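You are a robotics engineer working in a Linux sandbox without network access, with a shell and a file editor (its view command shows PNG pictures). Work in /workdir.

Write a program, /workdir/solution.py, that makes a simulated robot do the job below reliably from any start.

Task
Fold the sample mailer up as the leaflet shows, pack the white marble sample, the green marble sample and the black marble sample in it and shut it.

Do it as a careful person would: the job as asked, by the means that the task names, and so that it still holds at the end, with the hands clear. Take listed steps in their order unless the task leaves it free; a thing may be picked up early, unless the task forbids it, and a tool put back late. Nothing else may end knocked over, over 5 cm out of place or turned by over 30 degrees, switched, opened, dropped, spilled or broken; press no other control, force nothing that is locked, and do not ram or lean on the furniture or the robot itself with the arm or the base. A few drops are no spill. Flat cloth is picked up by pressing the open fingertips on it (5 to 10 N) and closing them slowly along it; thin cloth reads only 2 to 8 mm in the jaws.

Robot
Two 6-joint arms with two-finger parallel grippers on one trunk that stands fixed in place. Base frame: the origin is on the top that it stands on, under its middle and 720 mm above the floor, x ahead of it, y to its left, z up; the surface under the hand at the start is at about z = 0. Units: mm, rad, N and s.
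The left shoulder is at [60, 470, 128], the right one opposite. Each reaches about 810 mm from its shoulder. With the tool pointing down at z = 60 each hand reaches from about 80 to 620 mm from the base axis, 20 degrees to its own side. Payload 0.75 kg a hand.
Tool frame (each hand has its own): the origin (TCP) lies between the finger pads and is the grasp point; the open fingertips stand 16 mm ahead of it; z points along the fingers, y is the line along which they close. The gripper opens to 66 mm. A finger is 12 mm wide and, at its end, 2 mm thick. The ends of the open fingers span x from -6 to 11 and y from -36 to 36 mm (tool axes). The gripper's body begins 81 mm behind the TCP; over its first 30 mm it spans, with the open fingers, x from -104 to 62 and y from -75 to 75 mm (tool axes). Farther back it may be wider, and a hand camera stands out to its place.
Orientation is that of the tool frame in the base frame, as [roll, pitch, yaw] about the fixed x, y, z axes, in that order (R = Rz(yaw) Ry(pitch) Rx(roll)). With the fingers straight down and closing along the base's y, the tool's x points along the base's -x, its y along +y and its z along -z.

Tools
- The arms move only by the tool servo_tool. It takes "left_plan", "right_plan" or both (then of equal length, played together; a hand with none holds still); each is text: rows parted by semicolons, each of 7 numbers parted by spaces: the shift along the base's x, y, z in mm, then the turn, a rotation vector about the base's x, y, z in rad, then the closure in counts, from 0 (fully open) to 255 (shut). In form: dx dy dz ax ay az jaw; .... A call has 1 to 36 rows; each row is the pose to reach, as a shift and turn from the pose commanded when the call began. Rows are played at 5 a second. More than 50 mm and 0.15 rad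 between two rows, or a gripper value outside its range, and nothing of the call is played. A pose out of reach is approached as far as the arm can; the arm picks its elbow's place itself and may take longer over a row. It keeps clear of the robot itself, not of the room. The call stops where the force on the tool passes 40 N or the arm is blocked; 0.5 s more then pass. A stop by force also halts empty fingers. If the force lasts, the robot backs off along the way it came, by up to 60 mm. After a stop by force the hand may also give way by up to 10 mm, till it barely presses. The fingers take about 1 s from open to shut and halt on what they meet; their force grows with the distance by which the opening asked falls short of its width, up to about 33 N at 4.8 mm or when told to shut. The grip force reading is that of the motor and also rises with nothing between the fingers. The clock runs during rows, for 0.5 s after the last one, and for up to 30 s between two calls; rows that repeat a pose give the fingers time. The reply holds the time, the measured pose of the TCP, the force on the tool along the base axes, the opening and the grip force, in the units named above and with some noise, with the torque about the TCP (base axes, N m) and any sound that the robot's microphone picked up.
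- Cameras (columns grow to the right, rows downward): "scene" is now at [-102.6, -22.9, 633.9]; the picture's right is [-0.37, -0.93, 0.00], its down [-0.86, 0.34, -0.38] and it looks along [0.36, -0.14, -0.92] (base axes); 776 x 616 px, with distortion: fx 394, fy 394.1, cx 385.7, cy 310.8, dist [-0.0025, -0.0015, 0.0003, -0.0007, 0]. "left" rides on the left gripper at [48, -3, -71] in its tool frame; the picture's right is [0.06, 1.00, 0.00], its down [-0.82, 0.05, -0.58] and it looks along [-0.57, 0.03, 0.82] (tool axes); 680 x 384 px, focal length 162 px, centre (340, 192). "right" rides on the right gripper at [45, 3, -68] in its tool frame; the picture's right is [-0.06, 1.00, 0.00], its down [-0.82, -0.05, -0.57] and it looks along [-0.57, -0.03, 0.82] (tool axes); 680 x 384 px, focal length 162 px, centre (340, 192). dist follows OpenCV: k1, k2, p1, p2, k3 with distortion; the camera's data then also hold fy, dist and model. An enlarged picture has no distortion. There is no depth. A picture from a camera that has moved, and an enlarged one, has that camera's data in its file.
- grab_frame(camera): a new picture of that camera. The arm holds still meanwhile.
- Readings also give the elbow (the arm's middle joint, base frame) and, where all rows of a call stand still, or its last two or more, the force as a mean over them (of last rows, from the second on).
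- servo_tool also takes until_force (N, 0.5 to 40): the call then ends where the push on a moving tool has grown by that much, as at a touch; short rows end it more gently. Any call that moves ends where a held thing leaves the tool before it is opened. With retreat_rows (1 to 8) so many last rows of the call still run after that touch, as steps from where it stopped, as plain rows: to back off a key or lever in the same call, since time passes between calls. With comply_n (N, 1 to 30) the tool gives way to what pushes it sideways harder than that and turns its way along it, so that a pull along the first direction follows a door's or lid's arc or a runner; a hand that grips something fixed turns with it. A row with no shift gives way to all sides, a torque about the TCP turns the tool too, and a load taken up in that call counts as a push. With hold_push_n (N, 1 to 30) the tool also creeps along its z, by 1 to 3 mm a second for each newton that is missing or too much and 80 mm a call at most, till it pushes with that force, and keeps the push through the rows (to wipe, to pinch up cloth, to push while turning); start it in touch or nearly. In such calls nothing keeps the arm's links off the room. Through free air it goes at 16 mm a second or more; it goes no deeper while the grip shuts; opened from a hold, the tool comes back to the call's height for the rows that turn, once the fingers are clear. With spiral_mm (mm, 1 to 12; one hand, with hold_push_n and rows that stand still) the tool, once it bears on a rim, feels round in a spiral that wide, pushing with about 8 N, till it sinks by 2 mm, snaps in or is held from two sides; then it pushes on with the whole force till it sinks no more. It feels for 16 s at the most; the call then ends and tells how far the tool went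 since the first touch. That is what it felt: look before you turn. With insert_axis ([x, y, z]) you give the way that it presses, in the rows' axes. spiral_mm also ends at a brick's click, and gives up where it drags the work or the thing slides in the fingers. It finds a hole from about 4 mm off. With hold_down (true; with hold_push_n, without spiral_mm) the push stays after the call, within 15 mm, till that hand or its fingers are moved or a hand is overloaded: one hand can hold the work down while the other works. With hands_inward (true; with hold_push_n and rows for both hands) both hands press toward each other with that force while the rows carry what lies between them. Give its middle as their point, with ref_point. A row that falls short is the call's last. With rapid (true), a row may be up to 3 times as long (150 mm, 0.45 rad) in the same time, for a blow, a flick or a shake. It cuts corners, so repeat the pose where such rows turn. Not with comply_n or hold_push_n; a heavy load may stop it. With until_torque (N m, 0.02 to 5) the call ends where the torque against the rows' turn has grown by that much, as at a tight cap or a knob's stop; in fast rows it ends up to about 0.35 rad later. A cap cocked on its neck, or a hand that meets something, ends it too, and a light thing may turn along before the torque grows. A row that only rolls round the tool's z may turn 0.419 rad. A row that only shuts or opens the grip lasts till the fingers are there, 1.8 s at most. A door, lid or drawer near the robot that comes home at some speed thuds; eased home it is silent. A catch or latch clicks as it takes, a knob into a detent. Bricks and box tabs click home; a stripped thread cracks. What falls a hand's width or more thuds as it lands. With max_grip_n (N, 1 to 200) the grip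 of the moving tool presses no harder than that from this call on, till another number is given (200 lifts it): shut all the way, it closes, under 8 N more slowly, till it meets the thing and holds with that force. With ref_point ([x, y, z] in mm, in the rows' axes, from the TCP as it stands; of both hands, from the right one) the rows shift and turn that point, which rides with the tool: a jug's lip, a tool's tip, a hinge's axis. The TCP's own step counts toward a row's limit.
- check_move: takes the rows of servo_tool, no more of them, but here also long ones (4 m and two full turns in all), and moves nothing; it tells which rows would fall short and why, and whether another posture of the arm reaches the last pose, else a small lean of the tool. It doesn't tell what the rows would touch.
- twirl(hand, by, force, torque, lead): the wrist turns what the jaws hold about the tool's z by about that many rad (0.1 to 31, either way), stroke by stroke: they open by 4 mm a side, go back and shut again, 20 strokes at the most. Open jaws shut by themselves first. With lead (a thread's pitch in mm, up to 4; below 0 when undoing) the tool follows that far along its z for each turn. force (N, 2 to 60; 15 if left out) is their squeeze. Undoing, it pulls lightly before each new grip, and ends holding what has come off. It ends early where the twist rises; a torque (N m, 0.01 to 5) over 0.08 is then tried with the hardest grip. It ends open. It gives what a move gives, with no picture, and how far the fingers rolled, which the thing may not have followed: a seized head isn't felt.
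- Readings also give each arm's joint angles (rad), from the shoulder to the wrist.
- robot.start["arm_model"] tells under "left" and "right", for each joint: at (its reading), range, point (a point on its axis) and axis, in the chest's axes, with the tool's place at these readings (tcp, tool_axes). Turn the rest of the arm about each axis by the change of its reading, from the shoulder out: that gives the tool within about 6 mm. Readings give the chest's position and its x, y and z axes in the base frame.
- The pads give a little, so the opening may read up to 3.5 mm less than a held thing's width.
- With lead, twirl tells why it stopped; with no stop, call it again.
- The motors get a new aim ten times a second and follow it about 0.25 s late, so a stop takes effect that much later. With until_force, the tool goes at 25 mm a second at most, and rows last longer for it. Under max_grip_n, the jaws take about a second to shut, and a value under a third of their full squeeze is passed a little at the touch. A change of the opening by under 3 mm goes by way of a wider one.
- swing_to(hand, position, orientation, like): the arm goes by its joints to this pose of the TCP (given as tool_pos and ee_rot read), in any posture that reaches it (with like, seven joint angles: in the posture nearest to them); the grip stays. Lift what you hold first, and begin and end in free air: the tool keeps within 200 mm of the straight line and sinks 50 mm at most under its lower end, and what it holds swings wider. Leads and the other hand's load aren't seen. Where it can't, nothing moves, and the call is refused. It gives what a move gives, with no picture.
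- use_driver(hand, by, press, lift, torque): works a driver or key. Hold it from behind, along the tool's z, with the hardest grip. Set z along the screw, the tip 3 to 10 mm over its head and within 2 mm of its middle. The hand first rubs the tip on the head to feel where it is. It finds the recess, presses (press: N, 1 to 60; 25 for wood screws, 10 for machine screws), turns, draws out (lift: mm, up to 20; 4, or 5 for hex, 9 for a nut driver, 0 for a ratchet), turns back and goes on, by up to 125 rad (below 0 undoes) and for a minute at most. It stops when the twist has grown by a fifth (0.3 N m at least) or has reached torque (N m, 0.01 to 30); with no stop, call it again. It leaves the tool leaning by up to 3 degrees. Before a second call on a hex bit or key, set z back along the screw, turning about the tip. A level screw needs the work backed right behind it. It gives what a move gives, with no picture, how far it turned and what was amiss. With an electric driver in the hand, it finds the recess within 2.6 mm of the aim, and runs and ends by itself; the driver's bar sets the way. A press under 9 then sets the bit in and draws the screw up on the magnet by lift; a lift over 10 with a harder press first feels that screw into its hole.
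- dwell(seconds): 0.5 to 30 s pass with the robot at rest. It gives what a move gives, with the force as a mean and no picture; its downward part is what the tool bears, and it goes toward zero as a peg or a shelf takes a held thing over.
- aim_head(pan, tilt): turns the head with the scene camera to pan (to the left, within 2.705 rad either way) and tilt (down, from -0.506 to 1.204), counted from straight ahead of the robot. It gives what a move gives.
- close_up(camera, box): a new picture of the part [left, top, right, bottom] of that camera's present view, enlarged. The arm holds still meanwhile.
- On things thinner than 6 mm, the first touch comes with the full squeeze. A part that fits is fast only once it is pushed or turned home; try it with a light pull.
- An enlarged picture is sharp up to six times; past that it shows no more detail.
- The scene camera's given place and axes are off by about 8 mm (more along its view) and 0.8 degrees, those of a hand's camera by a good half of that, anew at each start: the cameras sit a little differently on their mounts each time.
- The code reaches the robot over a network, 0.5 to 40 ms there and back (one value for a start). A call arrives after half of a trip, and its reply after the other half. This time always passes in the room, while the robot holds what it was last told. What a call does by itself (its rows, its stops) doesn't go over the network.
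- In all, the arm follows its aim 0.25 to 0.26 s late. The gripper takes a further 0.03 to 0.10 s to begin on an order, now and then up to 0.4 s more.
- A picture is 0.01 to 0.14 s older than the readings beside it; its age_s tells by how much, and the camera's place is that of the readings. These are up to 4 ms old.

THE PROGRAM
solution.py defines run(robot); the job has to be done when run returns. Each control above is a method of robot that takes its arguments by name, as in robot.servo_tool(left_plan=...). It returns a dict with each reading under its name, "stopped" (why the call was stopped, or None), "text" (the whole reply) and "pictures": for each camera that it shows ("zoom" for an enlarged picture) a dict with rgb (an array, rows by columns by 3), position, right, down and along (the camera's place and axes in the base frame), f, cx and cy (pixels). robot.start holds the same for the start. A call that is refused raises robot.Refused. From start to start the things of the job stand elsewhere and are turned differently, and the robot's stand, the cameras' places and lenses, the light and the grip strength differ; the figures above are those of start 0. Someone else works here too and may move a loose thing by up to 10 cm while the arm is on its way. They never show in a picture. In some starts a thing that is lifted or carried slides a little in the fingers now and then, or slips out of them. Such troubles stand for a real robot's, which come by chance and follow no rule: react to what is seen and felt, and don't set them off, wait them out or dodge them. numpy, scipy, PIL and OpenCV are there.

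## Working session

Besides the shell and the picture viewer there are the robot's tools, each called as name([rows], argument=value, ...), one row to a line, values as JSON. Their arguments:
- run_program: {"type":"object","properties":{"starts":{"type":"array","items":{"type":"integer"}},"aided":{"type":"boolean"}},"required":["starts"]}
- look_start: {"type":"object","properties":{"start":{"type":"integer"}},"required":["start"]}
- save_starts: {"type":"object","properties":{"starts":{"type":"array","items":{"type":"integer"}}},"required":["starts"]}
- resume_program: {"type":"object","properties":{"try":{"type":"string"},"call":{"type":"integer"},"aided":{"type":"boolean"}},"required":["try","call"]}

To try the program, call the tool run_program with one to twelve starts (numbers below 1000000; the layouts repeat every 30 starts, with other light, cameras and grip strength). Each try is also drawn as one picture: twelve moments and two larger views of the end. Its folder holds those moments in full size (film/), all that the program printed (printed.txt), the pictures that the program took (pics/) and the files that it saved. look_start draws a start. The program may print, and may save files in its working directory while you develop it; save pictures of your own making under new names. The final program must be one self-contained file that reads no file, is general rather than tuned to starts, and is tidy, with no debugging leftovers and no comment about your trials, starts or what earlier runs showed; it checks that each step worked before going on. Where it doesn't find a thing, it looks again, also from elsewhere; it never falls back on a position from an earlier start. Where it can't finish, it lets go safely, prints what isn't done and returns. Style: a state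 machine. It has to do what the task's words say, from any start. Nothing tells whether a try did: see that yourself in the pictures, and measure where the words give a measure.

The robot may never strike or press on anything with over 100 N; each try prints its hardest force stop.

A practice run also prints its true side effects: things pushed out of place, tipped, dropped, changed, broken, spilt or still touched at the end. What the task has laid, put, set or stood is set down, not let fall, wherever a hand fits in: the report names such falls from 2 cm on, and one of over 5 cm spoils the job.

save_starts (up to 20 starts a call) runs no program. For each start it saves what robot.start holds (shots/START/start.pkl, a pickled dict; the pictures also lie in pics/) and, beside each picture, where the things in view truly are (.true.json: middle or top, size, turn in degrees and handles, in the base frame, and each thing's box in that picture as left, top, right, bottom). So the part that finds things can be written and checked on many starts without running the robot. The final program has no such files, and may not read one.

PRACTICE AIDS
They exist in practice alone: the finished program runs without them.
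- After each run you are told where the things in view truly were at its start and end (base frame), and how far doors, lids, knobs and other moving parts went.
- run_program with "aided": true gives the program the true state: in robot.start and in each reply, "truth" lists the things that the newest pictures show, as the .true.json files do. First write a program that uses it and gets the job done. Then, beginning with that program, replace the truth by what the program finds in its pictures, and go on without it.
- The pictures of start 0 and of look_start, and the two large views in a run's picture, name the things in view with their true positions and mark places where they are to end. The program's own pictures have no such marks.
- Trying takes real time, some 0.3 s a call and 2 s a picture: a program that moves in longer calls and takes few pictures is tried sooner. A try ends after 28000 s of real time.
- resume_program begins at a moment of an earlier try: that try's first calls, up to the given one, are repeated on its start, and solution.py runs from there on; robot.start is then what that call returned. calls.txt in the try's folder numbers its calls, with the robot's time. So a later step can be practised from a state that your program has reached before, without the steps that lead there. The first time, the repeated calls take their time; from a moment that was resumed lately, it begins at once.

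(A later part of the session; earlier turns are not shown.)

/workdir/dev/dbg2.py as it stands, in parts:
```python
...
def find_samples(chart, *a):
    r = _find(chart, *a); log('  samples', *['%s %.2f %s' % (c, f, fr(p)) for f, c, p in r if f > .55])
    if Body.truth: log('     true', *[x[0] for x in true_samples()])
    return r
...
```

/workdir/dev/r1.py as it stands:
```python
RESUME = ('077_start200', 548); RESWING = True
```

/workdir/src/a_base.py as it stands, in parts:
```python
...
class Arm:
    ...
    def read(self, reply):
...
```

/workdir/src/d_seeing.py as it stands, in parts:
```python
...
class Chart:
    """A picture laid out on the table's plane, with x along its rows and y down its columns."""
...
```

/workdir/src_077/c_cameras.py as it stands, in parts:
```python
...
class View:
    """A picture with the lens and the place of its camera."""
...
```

```bash
cd /workdir; cat > /tmp/v3.py <<'E'
import glob,json,sys,os
for f in sorted(glob.glob('/workdir/src/[a-g]_*.py')): exec(compile(open(f).read(),f,'exec'))
def pic(f):
    p=json.load(open(f[:-4]+'.json')); p['rgb']=cv2.imread(f)[:,:,::-1].copy(); p.setdefault('f',p.get('fx')); return p
from multiprocessing import Pool
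def one(d):
    v=View(pic(d+'/pics/009_zoom.png')); w=Chart(v,(-70,-300),(600,400),4).wood
    r=find_samples(Chart(v,(-80,-310),(610,420),2,w),10)
    return d[-8:]+' '+' '.join('%s %.2f (%.0f %.0f)'%(k[0],f,p.x,p.y) for f,k,p in r if f>.58)
cv2.setNumThreads(1)
with Pool(4) as P: print(*P.map(one,sorted(glob.glob('runs/077*')+glob.glob('runs/069*'))),sep='\n')
E
timeout 100 python3 /tmp/v3.py; ./mk dbg2.py r1.py
```

```text
start150 w 0.94 (301 85) g 0.92 (190 82) b 0.90 (288 -58) w 0.62 (551 -40)
start154 g 0.95 (171 -32) w 0.90 (361 -89) w 0.90 (563 391) b 0.89 (403 57) w 0.63 (532 -91)
start155 g 0.95 (256 -89) w 0.92 (92 32) b 0.90 (279 81) b 0.78 (255 401) w 0.61 (479 -71)
start156 g 0.95 (249 144) w 0.91 (188 43) b 0.88 (290 -33) w 0.61 (519 50)
start157 g 0.96 (332 149) b 0.90 (216 -34) w 0.87 (323 -63) w 0.63 (489 -10) w 0.62 (566 10)
start159 b 0.94 (330 57) g 0.94 (245 -24) w 0.91 (191 86) w 0.63 (482 35)
start164 g 0.95 (285 -95) w 0.93 (252 -2) b 0.92 (380 36) w 0.63 (483 7)
start168 g 0.95 (316 -76) w 0.93 (262 132) b 0.91 (412 104) w 0.63 (557 2)
start169 g 0.94 (282 -100) w 0.94 (-1 -153) b 0.93 (178 -22) w 0.61 (569 351) w 0.59 (452 -124)
start171 w 0.94 (372 -91) b 0.91 (253 -94) g 0.87 (110 33) w 0.71 (570 -3) w 0.59 (558 -253)
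start172 g 0.95 (309 -83) w 0.93 (117 67) b 0.87 (224 30) b 0.75 (273 406) w 0.60 (571 20) w 0.59 (492 -1)
start178 g 0.95 (295 -42) w 0.92 (240 146) b 0.87 (405 37) b 0.74 (278 409) w 0.59 (500 21)
start181 g 0.95 (267 -82) w 0.89 (231 46) b 0.87 (367 56) w 0.60 (509 -33)
start182 g 0.93 (226 49) w 0.92 (468 -2) b 0.92 (117 18) b 0.74 (271 412) w 0.63 (471 -101)
start183 g 0.93 (381 -66) b 0.90 (345 53) w 0.87 (265 36) b 0.78 (268 400) w 0.64 (533 -99)
start188 g 0.94 (385 -94) b 0.90 (242 159) w 0.86 (250 -35) b 0.74 (262 411) w 0.60 (474 -48)
start190 g 0.96 (293 38) w 0.95 (179 -43) b 0.94 (138 103) b 0.76 (277 415)
start191 g 0.91 (314 72) w 0.88 (249 -19) b 0.85 (336 -39) w 0.60 (484 -303) w 0.59 (400 -62)
start192 g 0.95 (273 69) w 0.92 (130 11) b 0.88 (441 30) b 0.75 (272 412)
start193 g 0.95 (334 -58) w 0.91 (187 71) b 0.88 (300 60) w 0.60 (468 -37)
start195 g 0.94 (395 -39) w 0.93 (413 35) b 0.91 (264 110) w 0.61 (516 -35)
start196 g 0.95 (362 -71) w 0.92 (228 6) b 0.88 (330 29) w 0.63 (536 32)
start197 g 0.94 (424 93) w 0.89 (272 -10) b 0.88 (165 152) w 0.61 (-62 375) w 0.61 (-65 -137)
start200 g 0.95 (348 -68) w 0.92 (224 59) b 0.90 (339 42) w 0.59 (457 -84)
```

resume_program(try="077_start200", call=553, aided=true)

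```text
start 200: the program ran to its end; ended at 1304 s after 213 calls; force stops 0; side effects: none; picture: runs/082_start200/film.png
truly, at the start (base frame, mm): sample mailer middle [69.0, -249.0, 2.0], turned -60.0 degrees; marble sample middle [228.0, 51.0, 8.0], turned 114.0 degrees; sample mailer inside top [72.0, -247.0, 3.0], turned -60.0 degrees; marble sample middle [354.0, -76.0, 8.0], turned -54.0 degrees; marble sample middle [344.0, 34.0, 8.0], turned 149.0 degrees; tumbler barrel middle [415.0, 425.0, 50.0], turned -90.0 degrees; thumb nut middle [395.0, 315.0, 8.0], turned 90.0 degrees; barrel lid middle [295.0, 315.0, 13.0], turned -90.0 degrees; tumbler frame middle [365.0, 663.0, 48.0], turned -90.0 degrees; leaflet middle [628.0, 640.0, 133.0], turned -90.0 degrees; sample mailer right lid wing middle [266.0, -250.0, 2.0], turned to 0.0 degrees (shut 90.0, open 0.0); leaflet middle [561.0, -257.0, 133.0], turned -83.0 degrees; sample mailer right back ear middle [196.0, -303.0, 2.0], turned to 0.0 degrees (shut 90.0, open 0.0); sample mailer right inner wall middle [159.0, -407.0, 2.0], turned to 0.0 degrees (shut 90.0, open 0.0); sample mailer right wall top middle [143.0, -379.0, 2.0], turned to 0.0 degrees (shut 90.0, open 0.0); sample mailer right outer wall middle [127.0, -351.0, 2.0], turned to -0.0 degrees (shut 90.0, open 0.0)
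truly, at the end (base frame, mm): sample mailer middle [202.0, 1.0, 2.0], turned -88.0 degrees; sample mailer inside top [206.0, 1.0, 3.0], turned -88.0 degrees; barrel lid middle [295.0, 315.0, 13.0], turned -90.0 degrees; tumbler barrel middle [415.0, 425.0, 50.0], turned -90.0 degrees; bearing block middle [240.0, 585.0, 14.0], turned -93.0 degrees; thumb nut middle [395.0, 315.0, 8.0], turned 90.0 degrees; bearing block middle [240.0, 645.0, 14.0], turned -80.0 degrees; leaflet middle [561.0, -257.0, 133.0], turned -83.0 degrees; sample mailer left wall top middle [199.0, 86.0, 60.0], turned to 80.0 degrees (shut 90.0, open 0.0); bearing block middle [240.0, 705.0, 14.0], turned -98.0 degrees; sample mailer left outer wall middle [199.0, 89.0, 31.0], turned to 89.6 degrees (shut 90.0, open 0.0); tumbler frame middle [365.0, 663.0, 48.0], turned -90.0 degrees; sample mailer left inner wall middle [199.0, 82.0, 32.0], turned to 99.2 degrees (shut 90.0, open 0.0); sample mailer left front ear middle [167.0, 85.0, 30.0], turned to 89.5 degrees (shut 90.0, open 0.0); sample mailer left lid wing middle [202.0, 75.0, 36.0], turned to 98.8 degrees (shut 90.0, open 0.0); sample mailer right wall top middle [206.0, -84.0, 60.0], turned to 82.4 degrees (shut 90.0, open 0.0)
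truly, parts that move: sample mailer right lid wing turns from 90 (shut) to 0 (open) degrees: 0 at the start, -2 to 166.5 on the way, 99.7 at the end; sample mailer right back ear turns from 90 (shut) to 0 (open) degrees: 0 at the start, 0 to 89.5 on the way, 89.5 at the end; sample mailer right inner wall turns from 90 (shut) to 0 (open) degrees: 0 at the start, 0 to 96.9 on the way, 96.9 at the end; sample mailer right wall top turns from 90 (shut) to 0 (open) degrees: 0 at the start, 0 to 82.4 on the way, 82.4 at the end; sample mailer right outer wall turns from 90 (shut) to 0 (open) degrees: -0 at the start, -0 to 89.6 on the way, 89.6 at the end; sample mailer left lid wing turns from 90 (shut) to 0 (open) degrees: 0.2 at the start, -4.7 to 168.1 on the way, 98.8 at the end; sample mailer left wall top turns from 90 (shut) to 0 (open) degrees: 80 at the start, 80 to 80 on the way, 80 at the end; sample mailer left outer wall turns from 90 (shut) to 0 (open) degrees: 89.6 at the start, 89.6 to 89.6 on the way, 89.6 at the end
The mailer is folded, packed and shut.
```

```bash
cd /workdir; cut -c1-230 $(ls -d runs/*_start200 | tail -1)/log.txt | head -90
```

```text
#550 t942 STATE pack cpu 0
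#551 t942   look (209.6 -0.7 1.8) bare 0 b=84
#551 t942      true (209.0 3.0 2.0) lbe=90 low=90 lwt=80
#552 t942   grey 0
#553 t942   samples green 0.95 (119.5 270.7 92.2) white 0.94 (-3.4 361.5 92.7) black 0.93 (56.5 271.4 92.2)
#553 t942      true (-2.0 363.0 92.0) (120.0 273.0 -88.0) (58.0 274.0 -88.0)
#555 t949   samples white 0.97 (-1.0 361.6 91.4) white 0.96 (-1.1 361.6 91.9) black 0.88 (56.6 283.5 79.2) black 0.58 (-66.4 309.4 89.8)
#555 t949      true (-2.0 363.0 92.0) (120.0 273.0 -88.0) (58.0 274.0 -88.0)
#557 t950   samples white 0.96 (-0.7 361.6 91.3) white 0.96 (-0.7 361.3 91.9) black 0.72 (57.7 312.2 89.4) black 0.61 (-63.3 315.2 78.7)
#557 t950      true (-2.0 363.0 92.0) (120.0 273.0 -88.0) (58.0 274.0 -88.0)
#576 t974 STATE pack cpu 3
#577 t974   look (209.6 -0.6 1.8) bare 0 b=84
#577 t974      true (209.0 3.0 2.0) low=90 lwt=80
#578 t974   grey 0
#579 t974   samples green 0.95 (119.5 270.8 91.9) black 0.93 (56.5 271.4 92.1) white 0.91 (-10.3 264.8 90.0)
#579 t974      true (-9.0 267.0 90.0) (120.0 273.0 -88.0) (58.0 274.0 -88.0)
#581 t980   samples white 0.92 (-8.9 264.4 89.7) black 0.76 (55.4 270.9 90.7) black 0.67 (-70.7 223.6 90.6) white 0.64 (-70.8 312.9 90.6) black 0.63 (62.0 229.3 109.8)
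#581 t980      true (-9.0 267.0 90.0) (120.0 273.0 -88.0) (58.0 274.0 -88.0)
#583 t982   samples white 0.83 (-7.7 264.8 90.2) black 0.70 (51.9 270.9 81.2) black 0.60 (-67.5 228.1 88.1) white 0.58 (-70.2 309.1 90.7)
#583 t982      true (-9.0 267.0 90.0) (120.0 273.0 -88.0) (58.0 274.0 -88.0)
#606 t1016 STATE pack cpu 6
#607 t1016   look (209.9 -1.3 1.8) bare 0 b=84
#607 t1016      true (210.0 2.0 2.0) low=90 lwt=80
#608 t1016   grey 2662
#609 t1016   samples green 0.95 (119.4 270.8 92.2) black 0.93 (56.6 271.4 91.5) white 0.82 (213.8 -27.4 -0.1)
#609 t1016      true (212.0 -23.0 2.0) (120.0 273.0 -88.0) (58.0 274.0 -88.0)
#611 t1022   samples green 0.96 (121.4 270.4 92.1) black 0.80 (203.8 216.0 117.6) black 0.70 (61.3 270.7 92.1) black 0.57 (56.2 223.8 75.7)
#611 t1022      true (212.0 -23.0 2.0) (120.0 273.0 -88.0) (58.0 274.0 -88.0)
#613 t1024   samples green 0.95 (121.9 270.4 92.4) black 0.78 (191.3 233.9 118.9) black 0.57 (62.9 271.2 91.9)
#613 t1024      true (212.0 -23.0 2.0) (120.0 273.0 -88.0) (58.0 274.0 -88.0)
#639 t1064 STATE pack cpu 10
#640 t1064   look (209.8 -1.4 1.7) bare 2 b=84
#640 t1064      true (210.0 2.0 2.0) low=90 lwt=80
#641 t1064   grey 5407
#642 t1064   samples green 0.94 (212.3 49.3 -0.3) black 0.93 (56.4 271.4 92.3) white 0.84 (215.6 -50.3 2.5)
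#642 t1064      true (214.0 -45.0 5.0) (211.0 52.0 -180.0) (58.0 274.0 -88.0)
#644 t1070   samples black 0.91 (58.8 271.1 92.2) black 0.81 (-11.6 209.5 72.5) black 0.78 (140.0 216.9 117.7)
#644 t1070      true (214.0 -45.0 5.0) (211.0 52.0 -180.0) (58.0 274.0 -88.0)
#646 t1072   samples black 0.90 (59.3 271.5 93.4) black 0.82 (-5.8 228.2 71.5) black 0.80 (127.4 233.4 118.9)
#646 t1072      true (214.0 -45.0 5.0) (211.0 52.0 -180.0) (58.0 274.0 -88.0)
#671 t1107 STATE pack cpu 13
#672 t1107   look (209.9 -1.4 1.7) bare 0 b=84
#672 t1107      true (210.0 2.0 2.0) low=90 lwt=80
#673 t1107   grey 7954
#673 t1107 STATE close_up_samples cpu 13
#674 t1107   look (209.9 -1.4 1.7) bare 2 b=84
#674 t1107      true (210.0 2.0 2.0) low=90 lwt=80
#686 t1138 STATE close_up_samples cpu 14
#687 t1138   look (209.9 -1.4 1.7) bare 11 b=84
#687 t1138      true (210.0 2.0 2.0) low=90 lwt=80
#688 t1138   grey 0
#689 t1138   grey 0
#689 t1138 STATE tuck_flap cpu 15
#690 t1138   look (210.0 -1.3 1.8) bare 2 l=0 t=0 lw=0 rw=1
#690 t1138      true (210.0 2.0 2.0) low=90 lwt=80
#709 t1179 STATE tuck_flap cpu 16
#710 t1179   look (206.6 -1.9 1.9) bare 0 l=-8 t=91 lw=-5 rw=-3
#710 t1179      true (206.0 2.0 2.0) low=90 lwt=80 rlw=1
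#710 t1179 STATE lid cpu 17
#711 t1179   look (206.7 -1.8 1.9) bare 3 l=-8 t=88 lw=-5 rw=-2
#711 t1179      true (206.0 2.0 2.0) low=90 lwt=80 rlw=1
#746 t1268   grey 0
#747 t1268   look (200.3 -1.9 1.8) bare 0 lw=95 rw=93
#747 t1268      true (200.0 1.0 2.0) bw=87 fw=89 l=47 liw=99 llw=99 lwt=80 riw=97 rlw=100 row=90 rwt=82 tf=108
#754 t1291 STATE lid cpu 19
#755 t1291   grey 2032
#756 t1291   look (203.1 -2.4 2.2) bare 0 l=90 t=82 lw=96 rw=92
#756 t1291      true (202.0 1.0 2.0) lbe=90 low=90 lwt=80
#760 t1298   look (204.7 -3.6 2.1) bare 0 l=90 t=81
#760 t1298      true (202.0 1.0 2.0) bw=89 fw=89 l=94 lbe=90 lfe=90 liw=99 llw=99 low=90 lwt=80 tf=85
#761 t1304 END cpu 21
#761 t1304      true (202.0 1.0 2.0) lbe=90 low=90 lwt=80
#761 t1304 [('(205.0 -38.0 3.0)', 11.0, 0, (np.float64(2.0), np.float64(-39.0))), ('(203.0 41.0 -179.0)', 11.0, 0, (np.float64(2.0), np.float64(40.0))), ('(204.0 1.0 -178.0)', 11.0, 0, (np.float64(2.0), np.float64(-0.0)))]
```

```bash
cd /workdir; ./mk; awk 'length>120' solution.py | wc -l; cp -r src src_083; cp solution.py solution_083.py.bak; python3 -m pyflakes solution.py 2>/dev/null | head
```

```text
0
```

run_program(starts=[203,204,205,206,207,209,214,219,225,227,230,232])

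```text
start 203: the program ran to its end; ended at 1169 s after 661 calls; force stops 0; side effects: none; picture: runs/083_start203/film.png
truly, at the start (base frame, mm): sample mailer middle [168.0, -285.0, 2.0], turned -120.0 degrees; marble sample middle [126.0, 27.0, 8.0], turned -102.0 degrees; sample mailer inside top [171.0, -287.0, 3.0], turned -120.0 degrees; marble sample middle [237.0, 30.0, 8.0], turned -53.0 degrees; marble sample middle [353.0, 12.0, 8.0], turned 2.0 degrees; tumbler barrel middle [415.0, 425.0, 50.0], turned -90.0 degrees; sample mailer lid middle [315.0, -370.0, 2.0], turned to -0.0 degrees (shut 90.0, open 0.0); sample mailer tuck flap middle [384.0, -410.0, 2.0], turned to -0.0 degrees (shut 90.0, open 0.0); sample mailer right lid wing middle [266.0, -455.0, 2.0], turned to 0.0 degrees (shut 90.0, open 0.0); sample mailer back wall middle [242.0, -328.0, 2.0], turned to -0.0 degrees (shut 90.0, open 0.0); sample mailer left lid wing middle [364.0, -285.0, 2.0], turned to 0.0 degrees (shut 90.0, open 0.0); thumb nut middle [395.0, 315.0, 8.0], turned 90.0 degrees; sample mailer right back ear middle [186.0, -423.0, 2.0], turned to 0.0 degrees (shut 90.0, open 0.0); barrel lid middle [295.0, 315.0, 13.0], turned -90.0 degrees; bearing block middle [240.0, 585.0, 14.0], turned -93.0 degrees; sample mailer left back ear middle [295.0, -232.0, 2.0], turned to 0.0 degrees (shut 90.0, open 0.0)
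truly, at the end (base frame, mm): sample mailer middle [223.0, -4.0, 2.0], turned -87.0 degrees; sample mailer inside top [227.0, -4.0, 3.0], turned -87.0 degrees; barrel lid middle [295.0, 315.0, 13.0], turned -90.0 degrees; tumbler barrel middle [415.0, 425.0, 50.0], turned -90.0 degrees; thumb nut middle [395.0, 315.0, 8.0], turned 90.0 degrees; bearing block middle [240.0, 585.0, 14.0], turned -93.0 degrees; bearing block middle [240.0, 645.0, 14.0], turned -80.0 degrees; sample mailer left wall top middle [219.0, 81.0, 60.0], turned to 81.1 degrees (shut 90.0, open 0.0); sample mailer left outer wall middle [219.0, 84.0, 31.0], turned to 89.6 degrees (shut 90.0, open 0.0); sample mailer left inner wall middle [219.0, 77.0, 32.0], turned to 98.1 degrees (shut 90.0, open 0.0); sample mailer left front ear middle [186.0, 80.0, 30.0], turned to 89.5 degrees (shut 90.0, open 0.0); bearing block middle [240.0, 705.0, 14.0], turned -98.0 degrees; sample mailer left lid wing middle [223.0, 69.0, 36.0], turned to 101.1 degrees (shut 90.0, open 0.0); tumbler frame middle [365.0, 663.0, 48.0], turned -90.0 degrees; sample mailer right wall top middle [227.0, -89.0, 60.0], turned to 82.4 degrees (shut 90.0, open 0.0); sample mailer right outer wall middle [227.0, -92.0, 31.0], turned to 89.5 degrees (shut 90.0, open 0.0)
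truly, parts that move: sample mailer lid turns from 90 (shut) to 0 (open) degrees: -0 at the start, -0.1 to 94.1 on the way, 94 at the end; sample mailer tuck flap turns from 90 (shut) to 0 (open) degrees: -0 at the start, -8.9 to 112.4 on the way, 85.1 at the end; sample mailer right lid wing turns from 90 (shut) to 0 (open) degrees: 0 at the start, -3.7 to 166.3 on the way, 99.4 at the end; sample mailer back wall turns from 90 (shut) to 0 (open) degrees: -0 at the start, -0 to 146.2 on the way, 88.4 at the end; sample mailer left lid wing turns from 90 (shut) to 0 (open) degrees: 0 at the start, -2.6 to 170.2 on the way, 101.1 at the end; sample mailer right back ear turns from 90 (shut) to 0 (open) degrees: 0 at the start, -22.6 to 131.1 on the way, 89.5 at the end; sample mailer left back ear turns from 90 (shut) to 0 (open) degrees: 0 at the start, -22.6 to 134.1 on the way, 89.5 at the end; sample mailer right outer wall turns from 90 (shut) to 0 (open) degrees: -0 at the start, -0.4 to 90.3 on the way, 89.5 at the end
The mailer is folded, packed and shut.

start 204: the program ran to its end; ended at 1228 s after 729 calls; force stops 0; side effects: none; picture: runs/083_start204/film.png
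truly, at the start (base frame, mm): sample mailer middle [64.0, -270.0, 2.0], turned -108.0 degrees; marble sample middle [246.0, -31.0, 8.0], turned 180.0 degrees; sample mailer inside top [68.0, -271.0, 3.0], turned -108.0 degrees; marble sample middle [326.0, 21.0, 8.0], turned 91.0 degrees; marble sample middle [285.0, 112.0, 8.0], turned -38.0 degrees; tumbler barrel middle [415.0, 425.0, 50.0], turned -90.0 degrees; leaflet middle [564.0, -251.0, 133.0], turned -85.0 degrees; sample mailer tuck flap middle [302.0, -346.0, 2.0], turned to -0.0 degrees (shut 90.0, open 0.0); thumb nut middle [395.0, 315.0, 8.0], turned 90.0 degrees; barrel lid middle [295.0, 315.0, 13.0], turned -90.0 degrees; bearing block middle [240.0, 585.0, 14.0], turned -93.0 degrees; tumbler frame middle [365.0, 663.0, 48.0], turned -90.0 degrees; sample mailer lid middle [225.0, -322.0, 2.0], turned to -0.0 degrees (shut 90.0, open 0.0); leaflet middle [629.0, 640.0, 133.0], turned -90.0 degrees; sample mailer right lid wing middle [196.0, -416.0, 2.0], turned to 0.0 degrees (shut 90.0, open 0.0); bearing block middle [240.0, 645.0, 14.0], turned -80.0 degrees
truly, at the end (base frame, mm): sample mailer middle [216.0, -4.0, 2.0], turned -91.0 degrees; sample mailer inside top [220.0, -4.0, 3.0], turned -91.0 degrees; barrel lid middle [295.0, 315.0, 13.0], turned -90.0 degrees; tumbler barrel middle [415.0, 425.0, 50.0], turned -90.0 degrees; thumb nut middle [395.0, 315.0, 8.0], turned 90.0 degrees; bearing block middle [240.0, 585.0, 14.0], turned -93.0 degrees; bearing block middle [240.0, 645.0, 14.0], turned -80.0 degrees; sample mailer left wall top middle [216.0, 81.0, 60.0], turned to 80.8 degrees (shut 90.0, open 0.0); leaflet middle [568.0, -250.0, 133.0], turned -86.0 degrees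; sample mailer left outer wall middle [216.0, 84.0, 31.0], turned to 89.6 degrees (shut 90.0, open 0.0); bearing block middle [240.0, 705.0, 14.0], turned -98.0 degrees; sample mailer left inner wall middle [216.0, 77.0, 32.0], turned to 98.4 degrees (shut 90.0, open 0.0); tumbler frame middle [365.0, 663.0, 48.0], turned -90.0 degrees; sample mailer left lid wing middle [219.0, 69.0, 36.0], turned to 100.0 degrees (shut 90.0, open 0.0); sample mailer right wall top middle [215.0, -90.0, 60.0], turned to 81.3 degrees (shut 90.0, open 0.0); sample mailer right outer wall middle [215.0, -93.0, 31.0], turned to 89.6 degrees (shut 90.0, open 0.0)
truly, parts that move: sample mailer tuck flap turns from 90 (shut) to 0 (open) degrees: -0 at the start, -8 to 110.8 on the way, 85.9 at the end; sample mailer lid turns from 90 (shut) to 0 (open) degrees: -0 at the start, -0 to 93.5 on the way, 93.4 at the end; sample mailer right lid wing turns from 90 (shut) to 0 (open) degrees: 0 at the start, -3 to 168.1 on the way, 98.9 at the end; sample mailer left lid wing turns from 90 (shut) to 0 (open) degrees: 0 at the start, -3.5 to 167.4 on the way, 100 at the end; sample mailer right back ear turns from 90 (shut) to 0 (open) degrees: 0 at the start, -22 to 131.6 on the way, 89.5 at the end; sample mailer back wall turns from 90 (shut) to 0 (open) degrees: -0 at the start, -0 to 146 on the way, 89 at the end; sample mailer left inner wall turns from 90 (shut) to 0 (open) degrees: 0 at the start, 0 to 110 on the way, 98.4 at the end; sample mailer left wall top turns from 90 (shut) to 0 (open) degrees: 0 at the start, -0.3 to 93.2 on the way, 80.8 at the end
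The mailer is folded, packed and shut.

start 205: the program ran to its end; ended at 1273 s after 725 calls; force stops 0; side effects: none; picture: runs/083_start205/film.png
truly, at the start (base frame, mm): sample mailer middle [18.0, -180.0, 2.0], turned -116.0 degrees; marble sample middle [190.0, -102.0, 8.0], turned 125.0 degrees; sample mailer inside top [22.0, -182.0, 3.0], turned -116.0 degrees; marble sample middle [326.0, -115.0, 8.0], turned -7.0 degrees; marble sample middle [124.0, 56.0, 8.0], turned 19.0 degrees; tumbler barrel middle [365.0, 375.0, 50.0], turned -90.0 degrees; leaflet middle [579.0, 590.0, 133.0], turned -90.0 degrees; tumbler frame middle [315.0, 613.0, 48.0], turned -90.0 degrees; sample mailer tuck flap middle [243.0, -288.0, 2.0], turned to -0.0 degrees (shut 90.0, open 0.0); leaflet middle [504.0, -223.0, 133.0], turned -90.0 degrees; thumb nut middle [345.0, 265.0, 8.0], turned 90.0 degrees; bearing block middle [190.0, 535.0, 14.0], turned -93.0 degrees; sample mailer right lid wing middle [129.0, -342.0, 2.0], turned to 0.0 degrees (shut 90.0, open 0.0); barrel lid middle [245.0, 265.0, 13.0], turned -90.0 degrees; sample mailer lid middle [171.0, -253.0, 2.0], turned to 0.0 degrees (shut 90.0, open 0.0); sample mailer left lid wing middle [214.0, -165.0, 2.0], turned to -0.0 degrees (shut 90.0, open 0.0)
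truly, at the end (base frame, mm): sample mailer middle [194.0, 4.0, 2.0], turned -89.0 degrees; sample mailer inside top [198.0, 4.0, 3.0], turned -89.0 degrees; tumbler barrel middle [365.0, 375.0, 50.0], turned -90.0 degrees; barrel lid middle [245.0, 265.0, 13.0], turned -90.0 degrees; bearing block middle [190.0, 535.0, 14.0], turned -93.0 degrees; thumb nut middle [345.0, 265.0, 8.0], turned 90.0 degrees; bearing block middle [190.0, 595.0, 14.0], turned -80.0 degrees; tumbler frame middle [315.0, 613.0, 48.0], turned -90.0 degrees; bearing block middle [190.0, 655.0, 14.0], turned -98.0 degrees; leaflet middle [504.0, -223.0, 133.0], turned -90.0 degrees; sample mailer left wall top middle [192.0, 89.0, 60.0], turned to 80.4 degrees (shut 90.0, open 0.0); sample mailer left outer wall middle [192.0, 92.0, 31.0], turned to 89.6 degrees (shut 90.0, open 0.0); sample mailer left inner wall middle [192.0, 85.0, 32.0], turned to 98.8 degrees (shut 90.0, open 0.0); sample mailer left front ear middle [160.0, 88.0, 30.0], turned to 89.5 degrees (shut 90.0, open 0.0); sample mailer left lid wing middle [196.0, 77.0, 36.0], turned to 100.0 degrees (shut 90.0, open 0.0); bearing block middle [190.0, 715.0, 14.0], turned -85.0 degrees
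truly, parts that move: sample mailer tuck flap turns from 90 (shut) to 0 (open) degrees: -0 at the start, -7.3 to 110.4 on the way, 84.4 at the end; sample mailer right lid wing turns from 90 (shut) to 0 (open) degrees: 0 at the start, -1.9 to 169.1 on the way, 96.8 at the end; sample mailer lid turns from 90 (shut) to 0 (open) degrees: 0 at the start, -0.3 to 94.7 on the way, 94.7 at the end; sample mailer left lid wing turns from 90 (shut) to 0 (open) degrees: -0 at the start, -3.5 to 167.7 on the way, 100 at the end; sample mailer right back ear turns from 90 (shut) to 0 (open) degrees: 0 at the start, -24.3 to 122.6 on the way, 89.5 at the end; sample mailer left inner wall turns from 90 (shut) to 0 (open) degrees: 0 at the start, 0 to 109.7 on the way, 98.8 at the end; sample mailer left wall top turns from 90 (shut) to 0 (open) degrees: 0 at the start, -0.2 to 92.1 on the way, 80.4 at the end; sample mailer left outer wall turns from 90 (shut) to 0 (open) degrees: 0 at the start, 0 to 90 on the way, 89.6 at the end
The mailer is folded, packed and shut.

start 206: the program ran to its end; ended at 1194 s after 678 calls; force stops 0; side effects: none; picture: runs/083_start206/film.png
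truly, at the start (base frame, mm): sample mailer middle [214.0, -334.0, 2.0], turned -107.0 degrees; marble sample middle [316.0, -27.0, 8.0], turned 152.0 degrees; sample mailer inside top [218.0, -336.0, 3.0], turned -107.0 degrees; marble sample middle [200.0, -2.0, 8.0], turned -118.0 degrees; marble sample middle [387.0, -120.0, 8.0], turned -122.0 degrees; tumbler barrel middle [415.0, 425.0, 50.0], turned -90.0 degrees; sample mailer right back ear middle [262.0, -464.0, 2.0], turned to 0.0 degrees (shut 90.0, open 0.0); sample mailer right lid wing middle [348.0, -478.0, 2.0], turned to 0.0 degrees (shut 90.0, open 0.0); sample mailer back wall middle [296.0, -359.0, 2.0], turned to -0.0 degrees (shut 90.0, open 0.0); sample mailer lid middle [376.0, -384.0, 2.0], turned to -0.0 degrees (shut 90.0, open 0.0); sample mailer right outer wall middle [180.0, -447.0, 2.0], turned to -0.0 degrees (shut 90.0, open 0.0); thumb nut middle [395.0, 315.0, 8.0], turned 90.0 degrees; sample mailer right wall top middle [170.0, -478.0, 2.0], turned to -0.0 degrees (shut 90.0, open 0.0); sample mailer right inner wall middle [161.0, -508.0, 2.0], turned to 0.0 degrees (shut 90.0, open 0.0); barrel lid middle [295.0, 315.0, 13.0], turned -90.0 degrees; sample mailer tuck flap middle [453.0, -407.0, 2.0], turned to -0.0 degrees (shut 90.0, open 0.0)
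truly, at the end (base frame, mm): sample mailer middle [217.0, 2.0, 2.0], turned -88.0 degrees; sample mailer inside top [221.0, 3.0, 3.0], turned -88.0 degrees; barrel lid middle [295.0, 315.0, 13.0], turned -90.0 degrees; tumbler barrel middle [415.0, 425.0, 50.0], turned -90.0 degrees; bearing block middle [240.0, 585.0, 14.0], turned -93.0 degrees; thumb nut middle [395.0, 315.0, 8.0], turned 90.0 degrees; bearing block middle [240.0, 645.0, 14.0], turned -80.0 degrees; sample mailer left wall top middle [214.0, 88.0, 60.0], turned to 80.0 degrees (shut 90.0, open 0.0); sample mailer left outer wall middle [213.0, 91.0, 31.0], turned to 89.6 degrees (shut 90.0, open 0.0); bearing block middle [240.0, 705.0, 14.0], turned -98.0 degrees; sample mailer left inner wall middle [214.0, 84.0, 32.0], turned to 99.1 degrees (shut 90.0, open 0.0); sample mailer left front ear middle [181.0, 86.0, 30.0], turned to 89.5 degrees (shut 90.0, open 0.0); tumbler frame middle [365.0, 663.0, 48.0], turned -90.0 degrees; sample mailer left lid wing middle [218.0, 76.0, 36.0], turned to 99.8 degrees (shut 90.0, open 0.0); sample mailer right wall top middle [220.0, -83.0, 60.0], turned to 82.2 degrees (shut 90.0, open 0.0); sample mailer right outer wall middle [220.0, -86.0, 31.0], turned to 89.5 degrees (shut 90.0, open 0.0)
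truly, parts that move: sample mailer right back ear turns from 90 (shut) to 0 (open) degrees: 0 at the start, -24 to 129.2 on the way, 89.5 at the end; sample mailer right lid wing turns from 90 (shut) to 0 (open) degrees: 0 at the start, -2.3 to 165.8 on the way, 99.4 at the end; sample mailer back wall turns from 90 (shut) to 0 (open) degrees: -0 at the start, -0.1 to 146.7 on the way, 87.9 at the end; sample mailer lid turns from 90 (shut) to 0 (open) degrees: -0 at the start, -0.2 to 94.5 on the way, 94.5 at the end; sample mailer right outer wall turns from 90 (shut) to 0 (open) degrees: -0 at the start, -0.1 to 90.2 on the way, 89.5 at the end; sample mailer right wall top turns from 90 (shut) to 0 (open) degrees: -0 at the start, -0.2 to 98 on the way, 82.2 at the end; sample mailer right inner wall turns from 90 (shut) to 0 (open) degrees: 0 at the start, 0 to 109.6 on the way, 97 at the end; sample mailer tuck flap turns from 90 (shut) to 0 (open) degrees: -0 at the start, -7.6 to 108.6 on the way, 84.6 at the end
The mailer is folded, packed and shut.

start 207: the program ran to its end; ended at 1454 s after 870 calls; force stops 1, the hardest at 40 N; side effects: none; picture: runs/083_start207/film.png
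truly, at the start (base frame, mm): sample mailer middle [138.0, -288.0, 2.0], turned -102.0 degrees; marble sample middle [315.0, -81.0, 8.0], turned -42.0 degrees; sample mailer inside top [142.0, -289.0, 3.0], turned -102.0 degrees; marble sample middle [421.0, -93.0, 8.0], turned 71.0 degrees; marble sample middle [200.0, 53.0, 8.0], turned 173.0 degrees; sample mailer left inner wall middle [177.0, -110.0, 2.0], turned to 0.0 degrees (shut 90.0, open 0.0); sample mailer left wall top middle [170.0, -141.0, 2.0], turned to 0.0 degrees (shut 90.0, open 0.0); sample mailer left back ear middle [244.0, -199.0, 2.0], turned to 0.0 degrees (shut 90.0, open 0.0); sample mailer left outer wall middle [163.0, -173.0, 2.0], turned to -0.0 degrees (shut 90.0, open 0.0); sample mailer left lid wing middle [326.0, -228.0, 2.0], turned to 0.0 degrees (shut 90.0, open 0.0); sample mailer lid middle [304.0, -324.0, 2.0], turned to -0.0 degrees (shut 90.0, open 0.0); sample mailer left front ear middle [80.0, -162.0, 2.0], turned to -0.0 degrees (shut 90.0, open 0.0); sample mailer right lid wing middle [283.0, -420.0, 2.0], turned to 0.0 degrees (shut 90.0, open 0.0); sample mailer tuck flap middle [382.0, -341.0, 2.0], turned to -0.0 degrees (shut 90.0, open 0.0); sample mailer back wall middle [222.0, -306.0, 2.0], turned to -0.0 degrees (shut 90.0, open 0.0); sample mailer right back ear middle [197.0, -413.0, 2.0], turned to 0.0 degrees (shut 90.0, open 0.0)
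truly, at the end (base frame, mm): sample mailer middle [214.0, -2.0, 2.0], turned -89.0 degrees; sample mailer inside top [218.0, -2.0, 3.0], turned -89.0 degrees; barrel lid middle [295.0, 315.0, 13.0], turned -90.0 degrees; tumbler barrel middle [415.0, 425.0, 50.0], turned -90.0 degrees; thumb nut middle [395.0, 315.0, 8.0], turned 90.0 degrees; bearing block middle [240.0, 585.0, 14.0], turned -93.0 degrees; bearing block middle [240.0, 645.0, 14.0], turned -80.0 degrees; sample mailer left wall top middle [213.0, 83.0, 60.0], turned to 80.9 degrees (shut 90.0, open 0.0); sample mailer left outer wall middle [213.0, 86.0, 31.0], turned to 89.6 degrees (shut 90.0, open 0.0); bearing block middle [240.0, 705.0, 14.0], turned -98.0 degrees; sample mailer left inner wall middle [213.0, 79.0, 32.0], turned to 98.3 degrees (shut 90.0, open 0.0); tumbler frame middle [365.0, 663.0, 48.0], turned -90.0 degrees; sample mailer left front ear middle [180.0, 82.0, 30.0], turned to 89.5 degrees (shut 90.0, open 0.0); sample mailer left lid wing middle [215.0, 71.0, 36.0], turned to 100.4 degrees (shut 90.0, open 0.0); sample mailer right wall top middle [215.0, -88.0, 60.0], turned to 81.7 degrees (shut 90.0, open 0.0); sample mailer right outer wall middle [215.0, -91.0, 31.0], turned to 89.6 degrees (shut 90.0, open 0.0)
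truly, parts that move: sample mailer left inner wall turns from 90 (shut) to 0 (open) degrees: 0 at the start, 0 to 110.4 on the way, 98.3 at the end; sample mailer left wall top turns from 90 (shut) to 0 (open) degrees: 0 at the start, -0.3 to 91.3 on the way, 80.9 at the end; sample mailer left back ear turns from 90 (shut) to 0 (open) degrees: 0 at the start, -18.1 to 130 on the way, 89.5 at the end; sample mailer left outer wall turns from 90 (shut) to 0 (open) degrees: -0 at the start, -0 to 90.3 on the way, 89.6 at the end; sample mailer left lid wing turns from 90 (shut) to 0 (open) degrees: 0 at the start, -5.3 to 168.4 on the way, 100.4 at the end; sample mailer lid turns from 90 (shut) to 0 (open) degrees: -0 at the start, -0.4 to 93.3 on the way, 93.2 at the end; sample mailer left front ear turns from 90 (shut) to 0 (open) degrees: -0 at the start, -51.9 to 137.8 on the way, 89.5 at the end; sample mailer right lid wing turns from 90 (shut) to 0 (open) degrees: 0 at the start, -2.5 to 167.2 on the way, 99.4 at the end
The mailer is folded, packed and shut.

start 209: the program ran to its end; ended at 1208 s after 698 calls; force stops 0; side effects: none; picture: runs/083_start209/film.png
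truly, at the start (base frame, mm): sample mailer middle [56.0, -273.0, 2.0], turned -98.0 degrees; marble sample middle [264.0, -23.0, 8.0], turned -92.0 degrees; sample mailer inside top [59.0, -274.0, 3.0], turned -98.0 degrees; marble sample middle [400.0, -10.0, 8.0], turned -176.0 degrees; marble sample middle [221.0, 112.0, 8.0], turned -149.0 degrees; tumbler barrel middle [415.0, 425.0, 50.0], turned -90.0 degrees; leaflet middle [510.0, -277.0, 133.0], turned -85.0 degrees; sample mailer tuck flap middle [303.0, -308.0, 2.0], turned to -0.0 degrees (shut 90.0, open 0.0); sample mailer right lid wing middle [211.0, -394.0, 2.0], turned to 0.0 degrees (shut 90.0, open 0.0); sample mailer lid middle [223.0, -297.0, 2.0], turned to -0.0 degrees (shut 90.0, open 0.0); thumb nut middle [395.0, 315.0, 8.0], turned 90.0 degrees; barrel lid middle [295.0, 315.0, 13.0], turned -90.0 degrees; bearing block middle [240.0, 585.0, 14.0], turned -93.0 degrees; tumbler frame middle [365.0, 663.0, 48.0], turned -90.0 degrees; sample mailer left lid wing middle [238.0, -200.0, 2.0], turned to 0.0 degrees (shut 90.0, open 0.0); sample mailer right back ear middle [124.0, -394.0, 2.0], turned to 0.0 degrees (shut 90.0, open 0.0)
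truly, at the end (base frame, mm): sample mailer middle [198.0, -4.0, 2.0], turned -89.0 degrees; sample mailer inside top [202.0, -4.0, 3.0], turned -89.0 degrees; barrel lid middle [295.0, 315.0, 13.0], turned -90.0 degrees; tumbler barrel middle [415.0, 425.0, 50.0], turned -90.0 degrees; thumb nut middle [395.0, 315.0, 8.0], turned 90.0 degrees; bearing block middle [240.0, 585.0, 14.0], turned -93.0 degrees; leaflet middle [510.0, -277.0, 133.0], turned -85.0 degrees; bearing block middle [240.0, 645.0, 14.0], turned -80.0 degrees; sample mailer left wall top middle [196.0, 81.0, 60.0], turned to 81.0 degrees (shut 90.0, open 0.0); sample mailer left outer wall middle [196.0, 84.0, 31.0], turned to 89.6 degrees (shut 90.0, open 0.0); bearing block middle [240.0, 705.0, 14.0], turned -98.0 degrees; sample mailer left inner wall middle [196.0, 77.0, 32.0], turned to 98.2 degrees (shut 90.0, open 0.0); tumbler frame middle [365.0, 663.0, 48.0], turned -90.0 degrees; sample mailer left front ear middle [164.0, 80.0, 30.0], turned to 89.5 degrees (shut 90.0, open 0.0); sample mailer left lid wing middle [200.0, 69.0, 36.0], turned to 100.2 degrees (shut 90.0, open 0.0); sample mailer right wall top middle [199.0, -90.0, 60.0], turned to 80.7 degrees (shut 90.0, open 0.0)
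truly, parts that move: sample mailer tuck flap turns from 90 (shut) to 0 (open) degrees: -0 at the start, -8.1 to 111 on the way, 85.1 at the end; sample mailer right lid wing turns from 90 (shut) to 0 (open) degrees: 0 at the start, -3.3 to 166.9 on the way, 99.1 at the end; sample mailer lid turns from 90 (shut) to 0 (open) degrees: -0 at the start, -0.1 to 94.1 on the way, 94.1 at the end; sample mailer left lid wing turns from 90 (shut) to 0 (open) degrees: 0 at the start, -4.1 to 170.1 on the way, 100.2 at the end; sample mailer right back ear turns from 90 (shut) to 0 (open) degrees: 0 at the start, -17 to 128.9 on the way, 89.5 at the end; sample mailer back wall turns from 90 (shut) to 0 (open) degrees: -0 at the start, -0 to 144 on the way, 88.3 at the end; sample mailer left inner wall turns from 90 (shut) to 0 (open) degrees: 0 at the start, 0 to 109.6 on the way, 98.2 at the end; sample mailer left wall top turns from 90 (shut) to 0 (open) degrees: 0 at the start, -0.2 to 88.7 on the way, 81 at the end
The mailer is folded, packed and shut.

start 214: the program ran to its end; ended at 1214 s after 714 calls; force stops 0; side effects: none; picture: runs/083_start214/film.png
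truly, at the start (base frame, mm): sample mailer middle [91.0, -269.0, 2.0], turned -108.0 degrees; marble sample middle [362.0, -88.0, 8.0], turned 136.0 degrees; sample mailer inside top [95.0, -270.0, 3.0], turned -108.0 degrees; marble sample middle [171.0, -30.0, 8.0], turned 154.0 degrees; marble sample middle [406.0, 58.0, 8.0], turned -23.0 degrees; tumbler barrel middle [415.0, 375.0, 50.0], turned -90.0 degrees; sample mailer tuck flap middle [329.0, -346.0, 2.0], turned to -0.0 degrees (shut 90.0, open 0.0); sample mailer lid middle [252.0, -321.0, 2.0], turned to -0.0 degrees (shut 90.0, open 0.0); sample mailer right lid wing middle [223.0, -415.0, 2.0], turned to 0.0 degrees (shut 90.0, open 0.0); tumbler frame middle [365.0, 613.0, 48.0], turned -90.0 degrees; sample mailer left lid wing middle [284.0, -228.0, 2.0], turned to 0.0 degrees (shut 90.0, open 0.0); sample mailer back wall middle [173.0, -295.0, 2.0], turned to -0.0 degrees (shut 90.0, open 0.0); bearing block middle [240.0, 535.0, 14.0], turned -93.0 degrees; leaflet middle [628.0, 590.0, 133.0], turned -90.0 degrees; sample mailer right back ear middle [137.0, -399.0, 2.0], turned to 0.0 degrees (shut 90.0, open 0.0); bearing block middle [240.0, 595.0, 14.0], turned -80.0 degrees
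truly, at the end (base frame, mm): sample mailer middle [204.0, -2.0, 2.0], turned -89.0 degrees; sample mailer inside top [208.0, -2.0, 3.0], turned -89.0 degrees; bearing block middle [240.0, 535.0, 14.0], turned -93.0 degrees; barrel lid middle [295.0, 265.0, 13.0], turned -90.0 degrees; tumbler barrel middle [415.0, 375.0, 50.0], turned -90.0 degrees; bearing block middle [240.0, 595.0, 14.0], turned -80.0 degrees; thumb nut middle [395.0, 265.0, 8.0], turned 90.0 degrees; bearing block middle [240.0, 655.0, 14.0], turned -98.0 degrees; tumbler frame middle [365.0, 613.0, 48.0], turned -90.0 degrees; sample mailer left wall top middle [202.0, 83.0, 60.0], turned to 81.6 degrees (shut 90.0, open 0.0); sample mailer left outer wall middle [202.0, 86.0, 31.0], turned to 89.6 degrees (shut 90.0, open 0.0); sample mailer left inner wall middle [203.0, 79.0, 32.0], turned to 97.6 degrees (shut 90.0, open 0.0); sample mailer left front ear middle [170.0, 83.0, 30.0], turned to 89.5 degrees (shut 90.0, open 0.0); leaflet middle [585.0, -275.0, 133.0], turned -98.0 degrees; sample mailer left lid wing middle [205.0, 72.0, 36.0], turned to 98.5 degrees (shut 90.0, open 0.0); bearing block middle [240.0, 715.0, 14.0], turned -85.0 degrees
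truly, parts that move: sample mailer tuck flap turns from 90 (shut) to 0 (open) degrees: -0 at the start, -6.1 to 113.5 on the way, 85.9 at the end; sample mailer lid turns from 90 (shut) to 0 (open) degrees: -0 at the start, -0.3 to 93.4 on the way, 93.4 at the end; sample mailer right lid wing turns from 90 (shut) to 0 (open) degrees: 0 at the start, -2.1 to 166.8 on the way, 99.8 at the end; sample mailer left lid wing turns from 90 (shut) to 0 (open) degrees: 0 at the start, -3.9 to 168.6 on the way, 98.5 at the end; sample mailer back wall turns from 90 (shut) to 0 (open) degrees: -0 at the start, -0.1 to 140.9 on the way, 89 at the end; sample mailer right back ear turns from 90 (shut) to 0 (open) degrees: 0 at the start, -9.7 to 131.6 on the way, 89.5 at the end; sample mailer left inner wall turns from 90 (shut) to 0 (open) degrees: 0 at the start, 0 to 109.3 on the way, 97.6 at the end; sample mailer right outer wall turns from 90 (shut) to 0 (open) degrees: -0 at the start, -0.1 to 89.9 on the way, 89.6 at the end
The mailer is folded, packed and shut.

start 219: the program ran to its end; ended at 1163 s after 668 calls; force stops 0; side effects: none; picture: runs/083_start219/film.png
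truly, at the start (base frame, mm): sample mailer middle [185.0, -263.0, 2.0], turned -123.0 degrees; marble sample middle [194.0, 81.0, 8.0], turned 9.0 degrees; sample mailer inside top [189.0, -265.0, 3.0], turned -123.0 degrees; marble sample middle [247.0, -27.0, 8.0], turned 71.0 degrees; marble sample middle [332.0, 52.0, 8.0], turned 104.0 degrees; tumbler barrel middle [415.0, 425.0, 50.0], turned -90.0 degrees; sample mailer tuck flap middle [394.0, -400.0, 2.0], turned to -0.0 degrees (shut 90.0, open 0.0); sample mailer lid middle [327.0, -356.0, 2.0], turned to -0.0 degrees (shut 90.0, open 0.0); thumb nut middle [395.0, 315.0, 8.0], turned 90.0 degrees; sample mailer right lid wing middle [274.0, -438.0, 2.0], turned to 0.0 degrees (shut 90.0, open 0.0); sample mailer left lid wing middle [382.0, -274.0, 2.0], turned to 0.0 degrees (shut 90.0, open 0.0); barrel lid middle [295.0, 315.0, 13.0], turned -90.0 degrees; tumbler frame middle [365.0, 663.0, 48.0], turned -90.0 degrees; sample mailer back wall middle [257.0, -310.0, 2.0], turned to 0.0 degrees (shut 90.0, open 0.0); leaflet middle [629.0, 640.0, 133.0], turned -90.0 degrees; sample mailer right back ear middle [195.0, -401.0, 2.0], turned to 0.0 degrees (shut 90.0, open 0.0)
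truly, at the end (base frame, mm): sample mailer middle [215.0, 1.0, 2.0], turned -87.0 degrees; sample mailer inside top [219.0, 1.0, 3.0], turned -87.0 degrees; barrel lid middle [295.0, 315.0, 13.0], turned -90.0 degrees; tumbler barrel middle [415.0, 425.0, 50.0], turned -90.0 degrees; bearing block middle [240.0, 585.0, 14.0], turned -93.0 degrees; thumb nut middle [395.0, 315.0, 8.0], turned 90.0 degrees; bearing block middle [240.0, 645.0, 14.0], turned -80.0 degrees; sample mailer left wall top middle [210.0, 86.0, 60.0], turned to 80.2 degrees (shut 90.0, open 0.0); sample mailer left outer wall middle [209.0, 89.0, 31.0], turned to 89.6 degrees (shut 90.0, open 0.0); sample mailer left inner wall middle [210.0, 82.0, 32.0], turned to 99.0 degrees (shut 90.0, open 0.0); bearing block middle [240.0, 705.0, 14.0], turned -98.0 degrees; sample mailer left front ear middle [177.0, 84.0, 30.0], turned to 89.5 degrees (shut 90.0, open 0.0); sample mailer left lid wing middle [214.0, 75.0, 36.0], turned to 97.5 degrees (shut 90.0, open 0.0); tumbler frame middle [365.0, 663.0, 48.0], turned -90.0 degrees; sample mailer right wall top middle [220.0, -84.0, 60.0], turned to 81.6 degrees (shut 90.0, open 0.0); sample mailer right outer wall middle [220.0, -88.0, 31.0], turned to 89.6 degrees (shut 90.0, open 0.0)
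truly, parts that move: sample mailer tuck flap turns from 90 (shut) to 0 (open) degrees: -0 at the start, -10.2 to 109.9 on the way, 84.5 at the end; sample mailer lid turns from 90 (shut) to 0 (open) degrees: -0 at the start, -0.1 to 94.7 on the way, 94.6 at the end; sample mailer right lid wing turns from 90 (shut) to 0 (open) degrees: 0 at the start, -2.4 to 166.5 on the way, 99 at the end; sample mailer left lid wing turns from 90 (shut) to 0 (open) degrees: 0 at the start, -3.5 to 167.4 on the way, 97.5 at the end; sample mailer back wall turns from 90 (shut) to 0 (open) degrees: 0 at the start, 0 to 146.7 on the way, 87.8 at the end; sample mailer right back ear turns from 90 (shut) to 0 (open) degrees: 0 at the start, -23.9 to 124.3 on the way, 89.5 at the end; sample mailer left back ear turns from 90 (shut) to 0 (open) degrees: 0 at the start, -23.9 to 122.7 on the way, 89.5 at the end; sample mailer right outer wall turns from 90 (shut) to 0 (open) degrees: -0 at the start, -0.2 to 90 on the way, 89.6 at the end
The mailer is folded, packed and shut.

start 225: the program ran to its end; ended at 1337 s after 783 calls; force stops 0; side effects: none; picture: runs/083_start225/film.png
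truly, at the start (base frame, mm): sample mailer middle [49.0, -168.0, 2.0], turned -99.0 degrees; marble sample middle [406.0, 25.0, 8.0], turned 5.0 degrees; sample mailer inside top [53.0, -168.0, 3.0], turned -99.0 degrees; marble sample middle [388.0, -48.0, 8.0], turned -180.0 degrees; marble sample middle [261.0, 101.0, 8.0], turned -48.0 degrees; sample mailer left lid wing middle [233.0, -97.0, 2.0], turned to 0.0 degrees (shut 90.0, open 0.0); sample mailer left back ear middle [149.0, -72.0, 2.0], turned to 0.0 degrees (shut 90.0, open 0.0); sample mailer left inner wall middle [77.0, 12.0, 2.0], turned to 0.0 degrees (shut 90.0, open 0.0); sample mailer lid middle [216.0, -194.0, 2.0], turned to -0.0 degrees (shut 90.0, open 0.0); sample mailer left wall top middle [72.0, -20.0, 2.0], turned to 0.0 degrees (shut 90.0, open 0.0); sample mailer tuck flap middle [296.0, -207.0, 2.0], turned to -0.0 degrees (shut 90.0, open 0.0); sample mailer left outer wall middle [67.0, -52.0, 2.0], turned to -0.0 degrees (shut 90.0, open 0.0); sample mailer back wall middle [134.0, -181.0, 2.0], turned to -0.0 degrees (shut 90.0, open 0.0); sample mailer right lid wing middle [202.0, -291.0, 2.0], turned to 0.0 degrees (shut 90.0, open 0.0); barrel lid middle [295.0, 315.0, 13.0], turned -90.0 degrees; sample mailer right back ear middle [115.0, -289.0, 2.0], turned to 0.0 degrees (shut 90.0, open 0.0)
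truly, at the end (base frame, mm): sample mailer middle [238.0, -4.0, 2.0], turned -90.0 degrees; sample mailer inside top [242.0, -4.0, 3.0], turned -90.0 degrees; barrel lid middle [295.0, 315.0, 13.0], turned -90.0 degrees; tumbler barrel middle [415.0, 425.0, 50.0], turned -90.0 degrees; bearing block middle [240.0, 585.0, 14.0], turned -93.0 degrees; thumb nut middle [395.0, 315.0, 8.0], turned 90.0 degrees; bearing block middle [240.0, 645.0, 14.0], turned -80.0 degrees; sample mailer left wall top middle [237.0, 81.0, 60.0], turned to 81.2 degrees (shut 90.0, open 0.0); sample mailer left outer wall middle [237.0, 84.0, 31.0], turned to 89.6 degrees (shut 90.0, open 0.0); bearing block middle [240.0, 705.0, 14.0], turned -98.0 degrees; sample mailer left front ear middle [204.0, 81.0, 30.0], turned to 89.5 degrees (shut 90.0, open 0.0); sample mailer left inner wall middle [237.0, 77.0, 32.0], turned to 98.0 degrees (shut 90.0, open 0.0); sample mailer left lid wing middle [241.0, 69.0, 36.0], turned to 99.8 degrees (shut 90.0, open 0.0); tumbler frame middle [365.0, 663.0, 48.0], turned -90.0 degrees; sample mailer right wall top middle [238.0, -89.0, 60.0], turned to 82.7 degrees (shut 90.0, open 0.0); sample mailer right outer wall middle [238.0, -93.0, 31.0], turned to 89.5 degrees (shut 90.0, open 0.0)
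truly, parts that move: sample mailer left lid wing turns from 90 (shut) to 0 (open) degrees: 0 at the start, -3.3 to 169 on the way, 99.8 at the end; sample mailer left back ear turns from 90 (shut) to 0 (open) degrees: 0 at the start, -18.8 to 132.9 on the way, 89.5 at the end; sample mailer left inner wall turns from 90 (shut) to 0 (open) degrees: 0 at the start, 0 to 106.6 on the way, 98 at the end; sample mailer lid turns from 90 (shut) to 0 (open) degrees: -0 at the start, -0.2 to 95.2 on the way, 95.2 at the end; sample mailer left wall top turns from 90 (shut) to 0 (open) degrees: 0 at the start, -0.2 to 94.8 on the way, 81.2 at the end; sample mailer tuck flap turns from 90 (shut) to 0 (open) degrees: -0 at the start, -5.7 to 114.8 on the way, 83.9 at the end; sample mailer left outer wall turns from 90 (shut) to 0 (open) degrees: -0 at the start, -0 to 89.8 on the way, 89.6 at the end; sample mailer back wall turns from 90 (shut) to 0 (open) degrees: -0 at the start, -0.2 to 144.7 on the way, 87.2 at the end
The mailer is folded, packed and shut.

start 227: the program ran to its end; ended at 1201 s after 677 calls; force stops 1, the hardest at 40 N; side effects: none; picture: runs/083_start227/film.png
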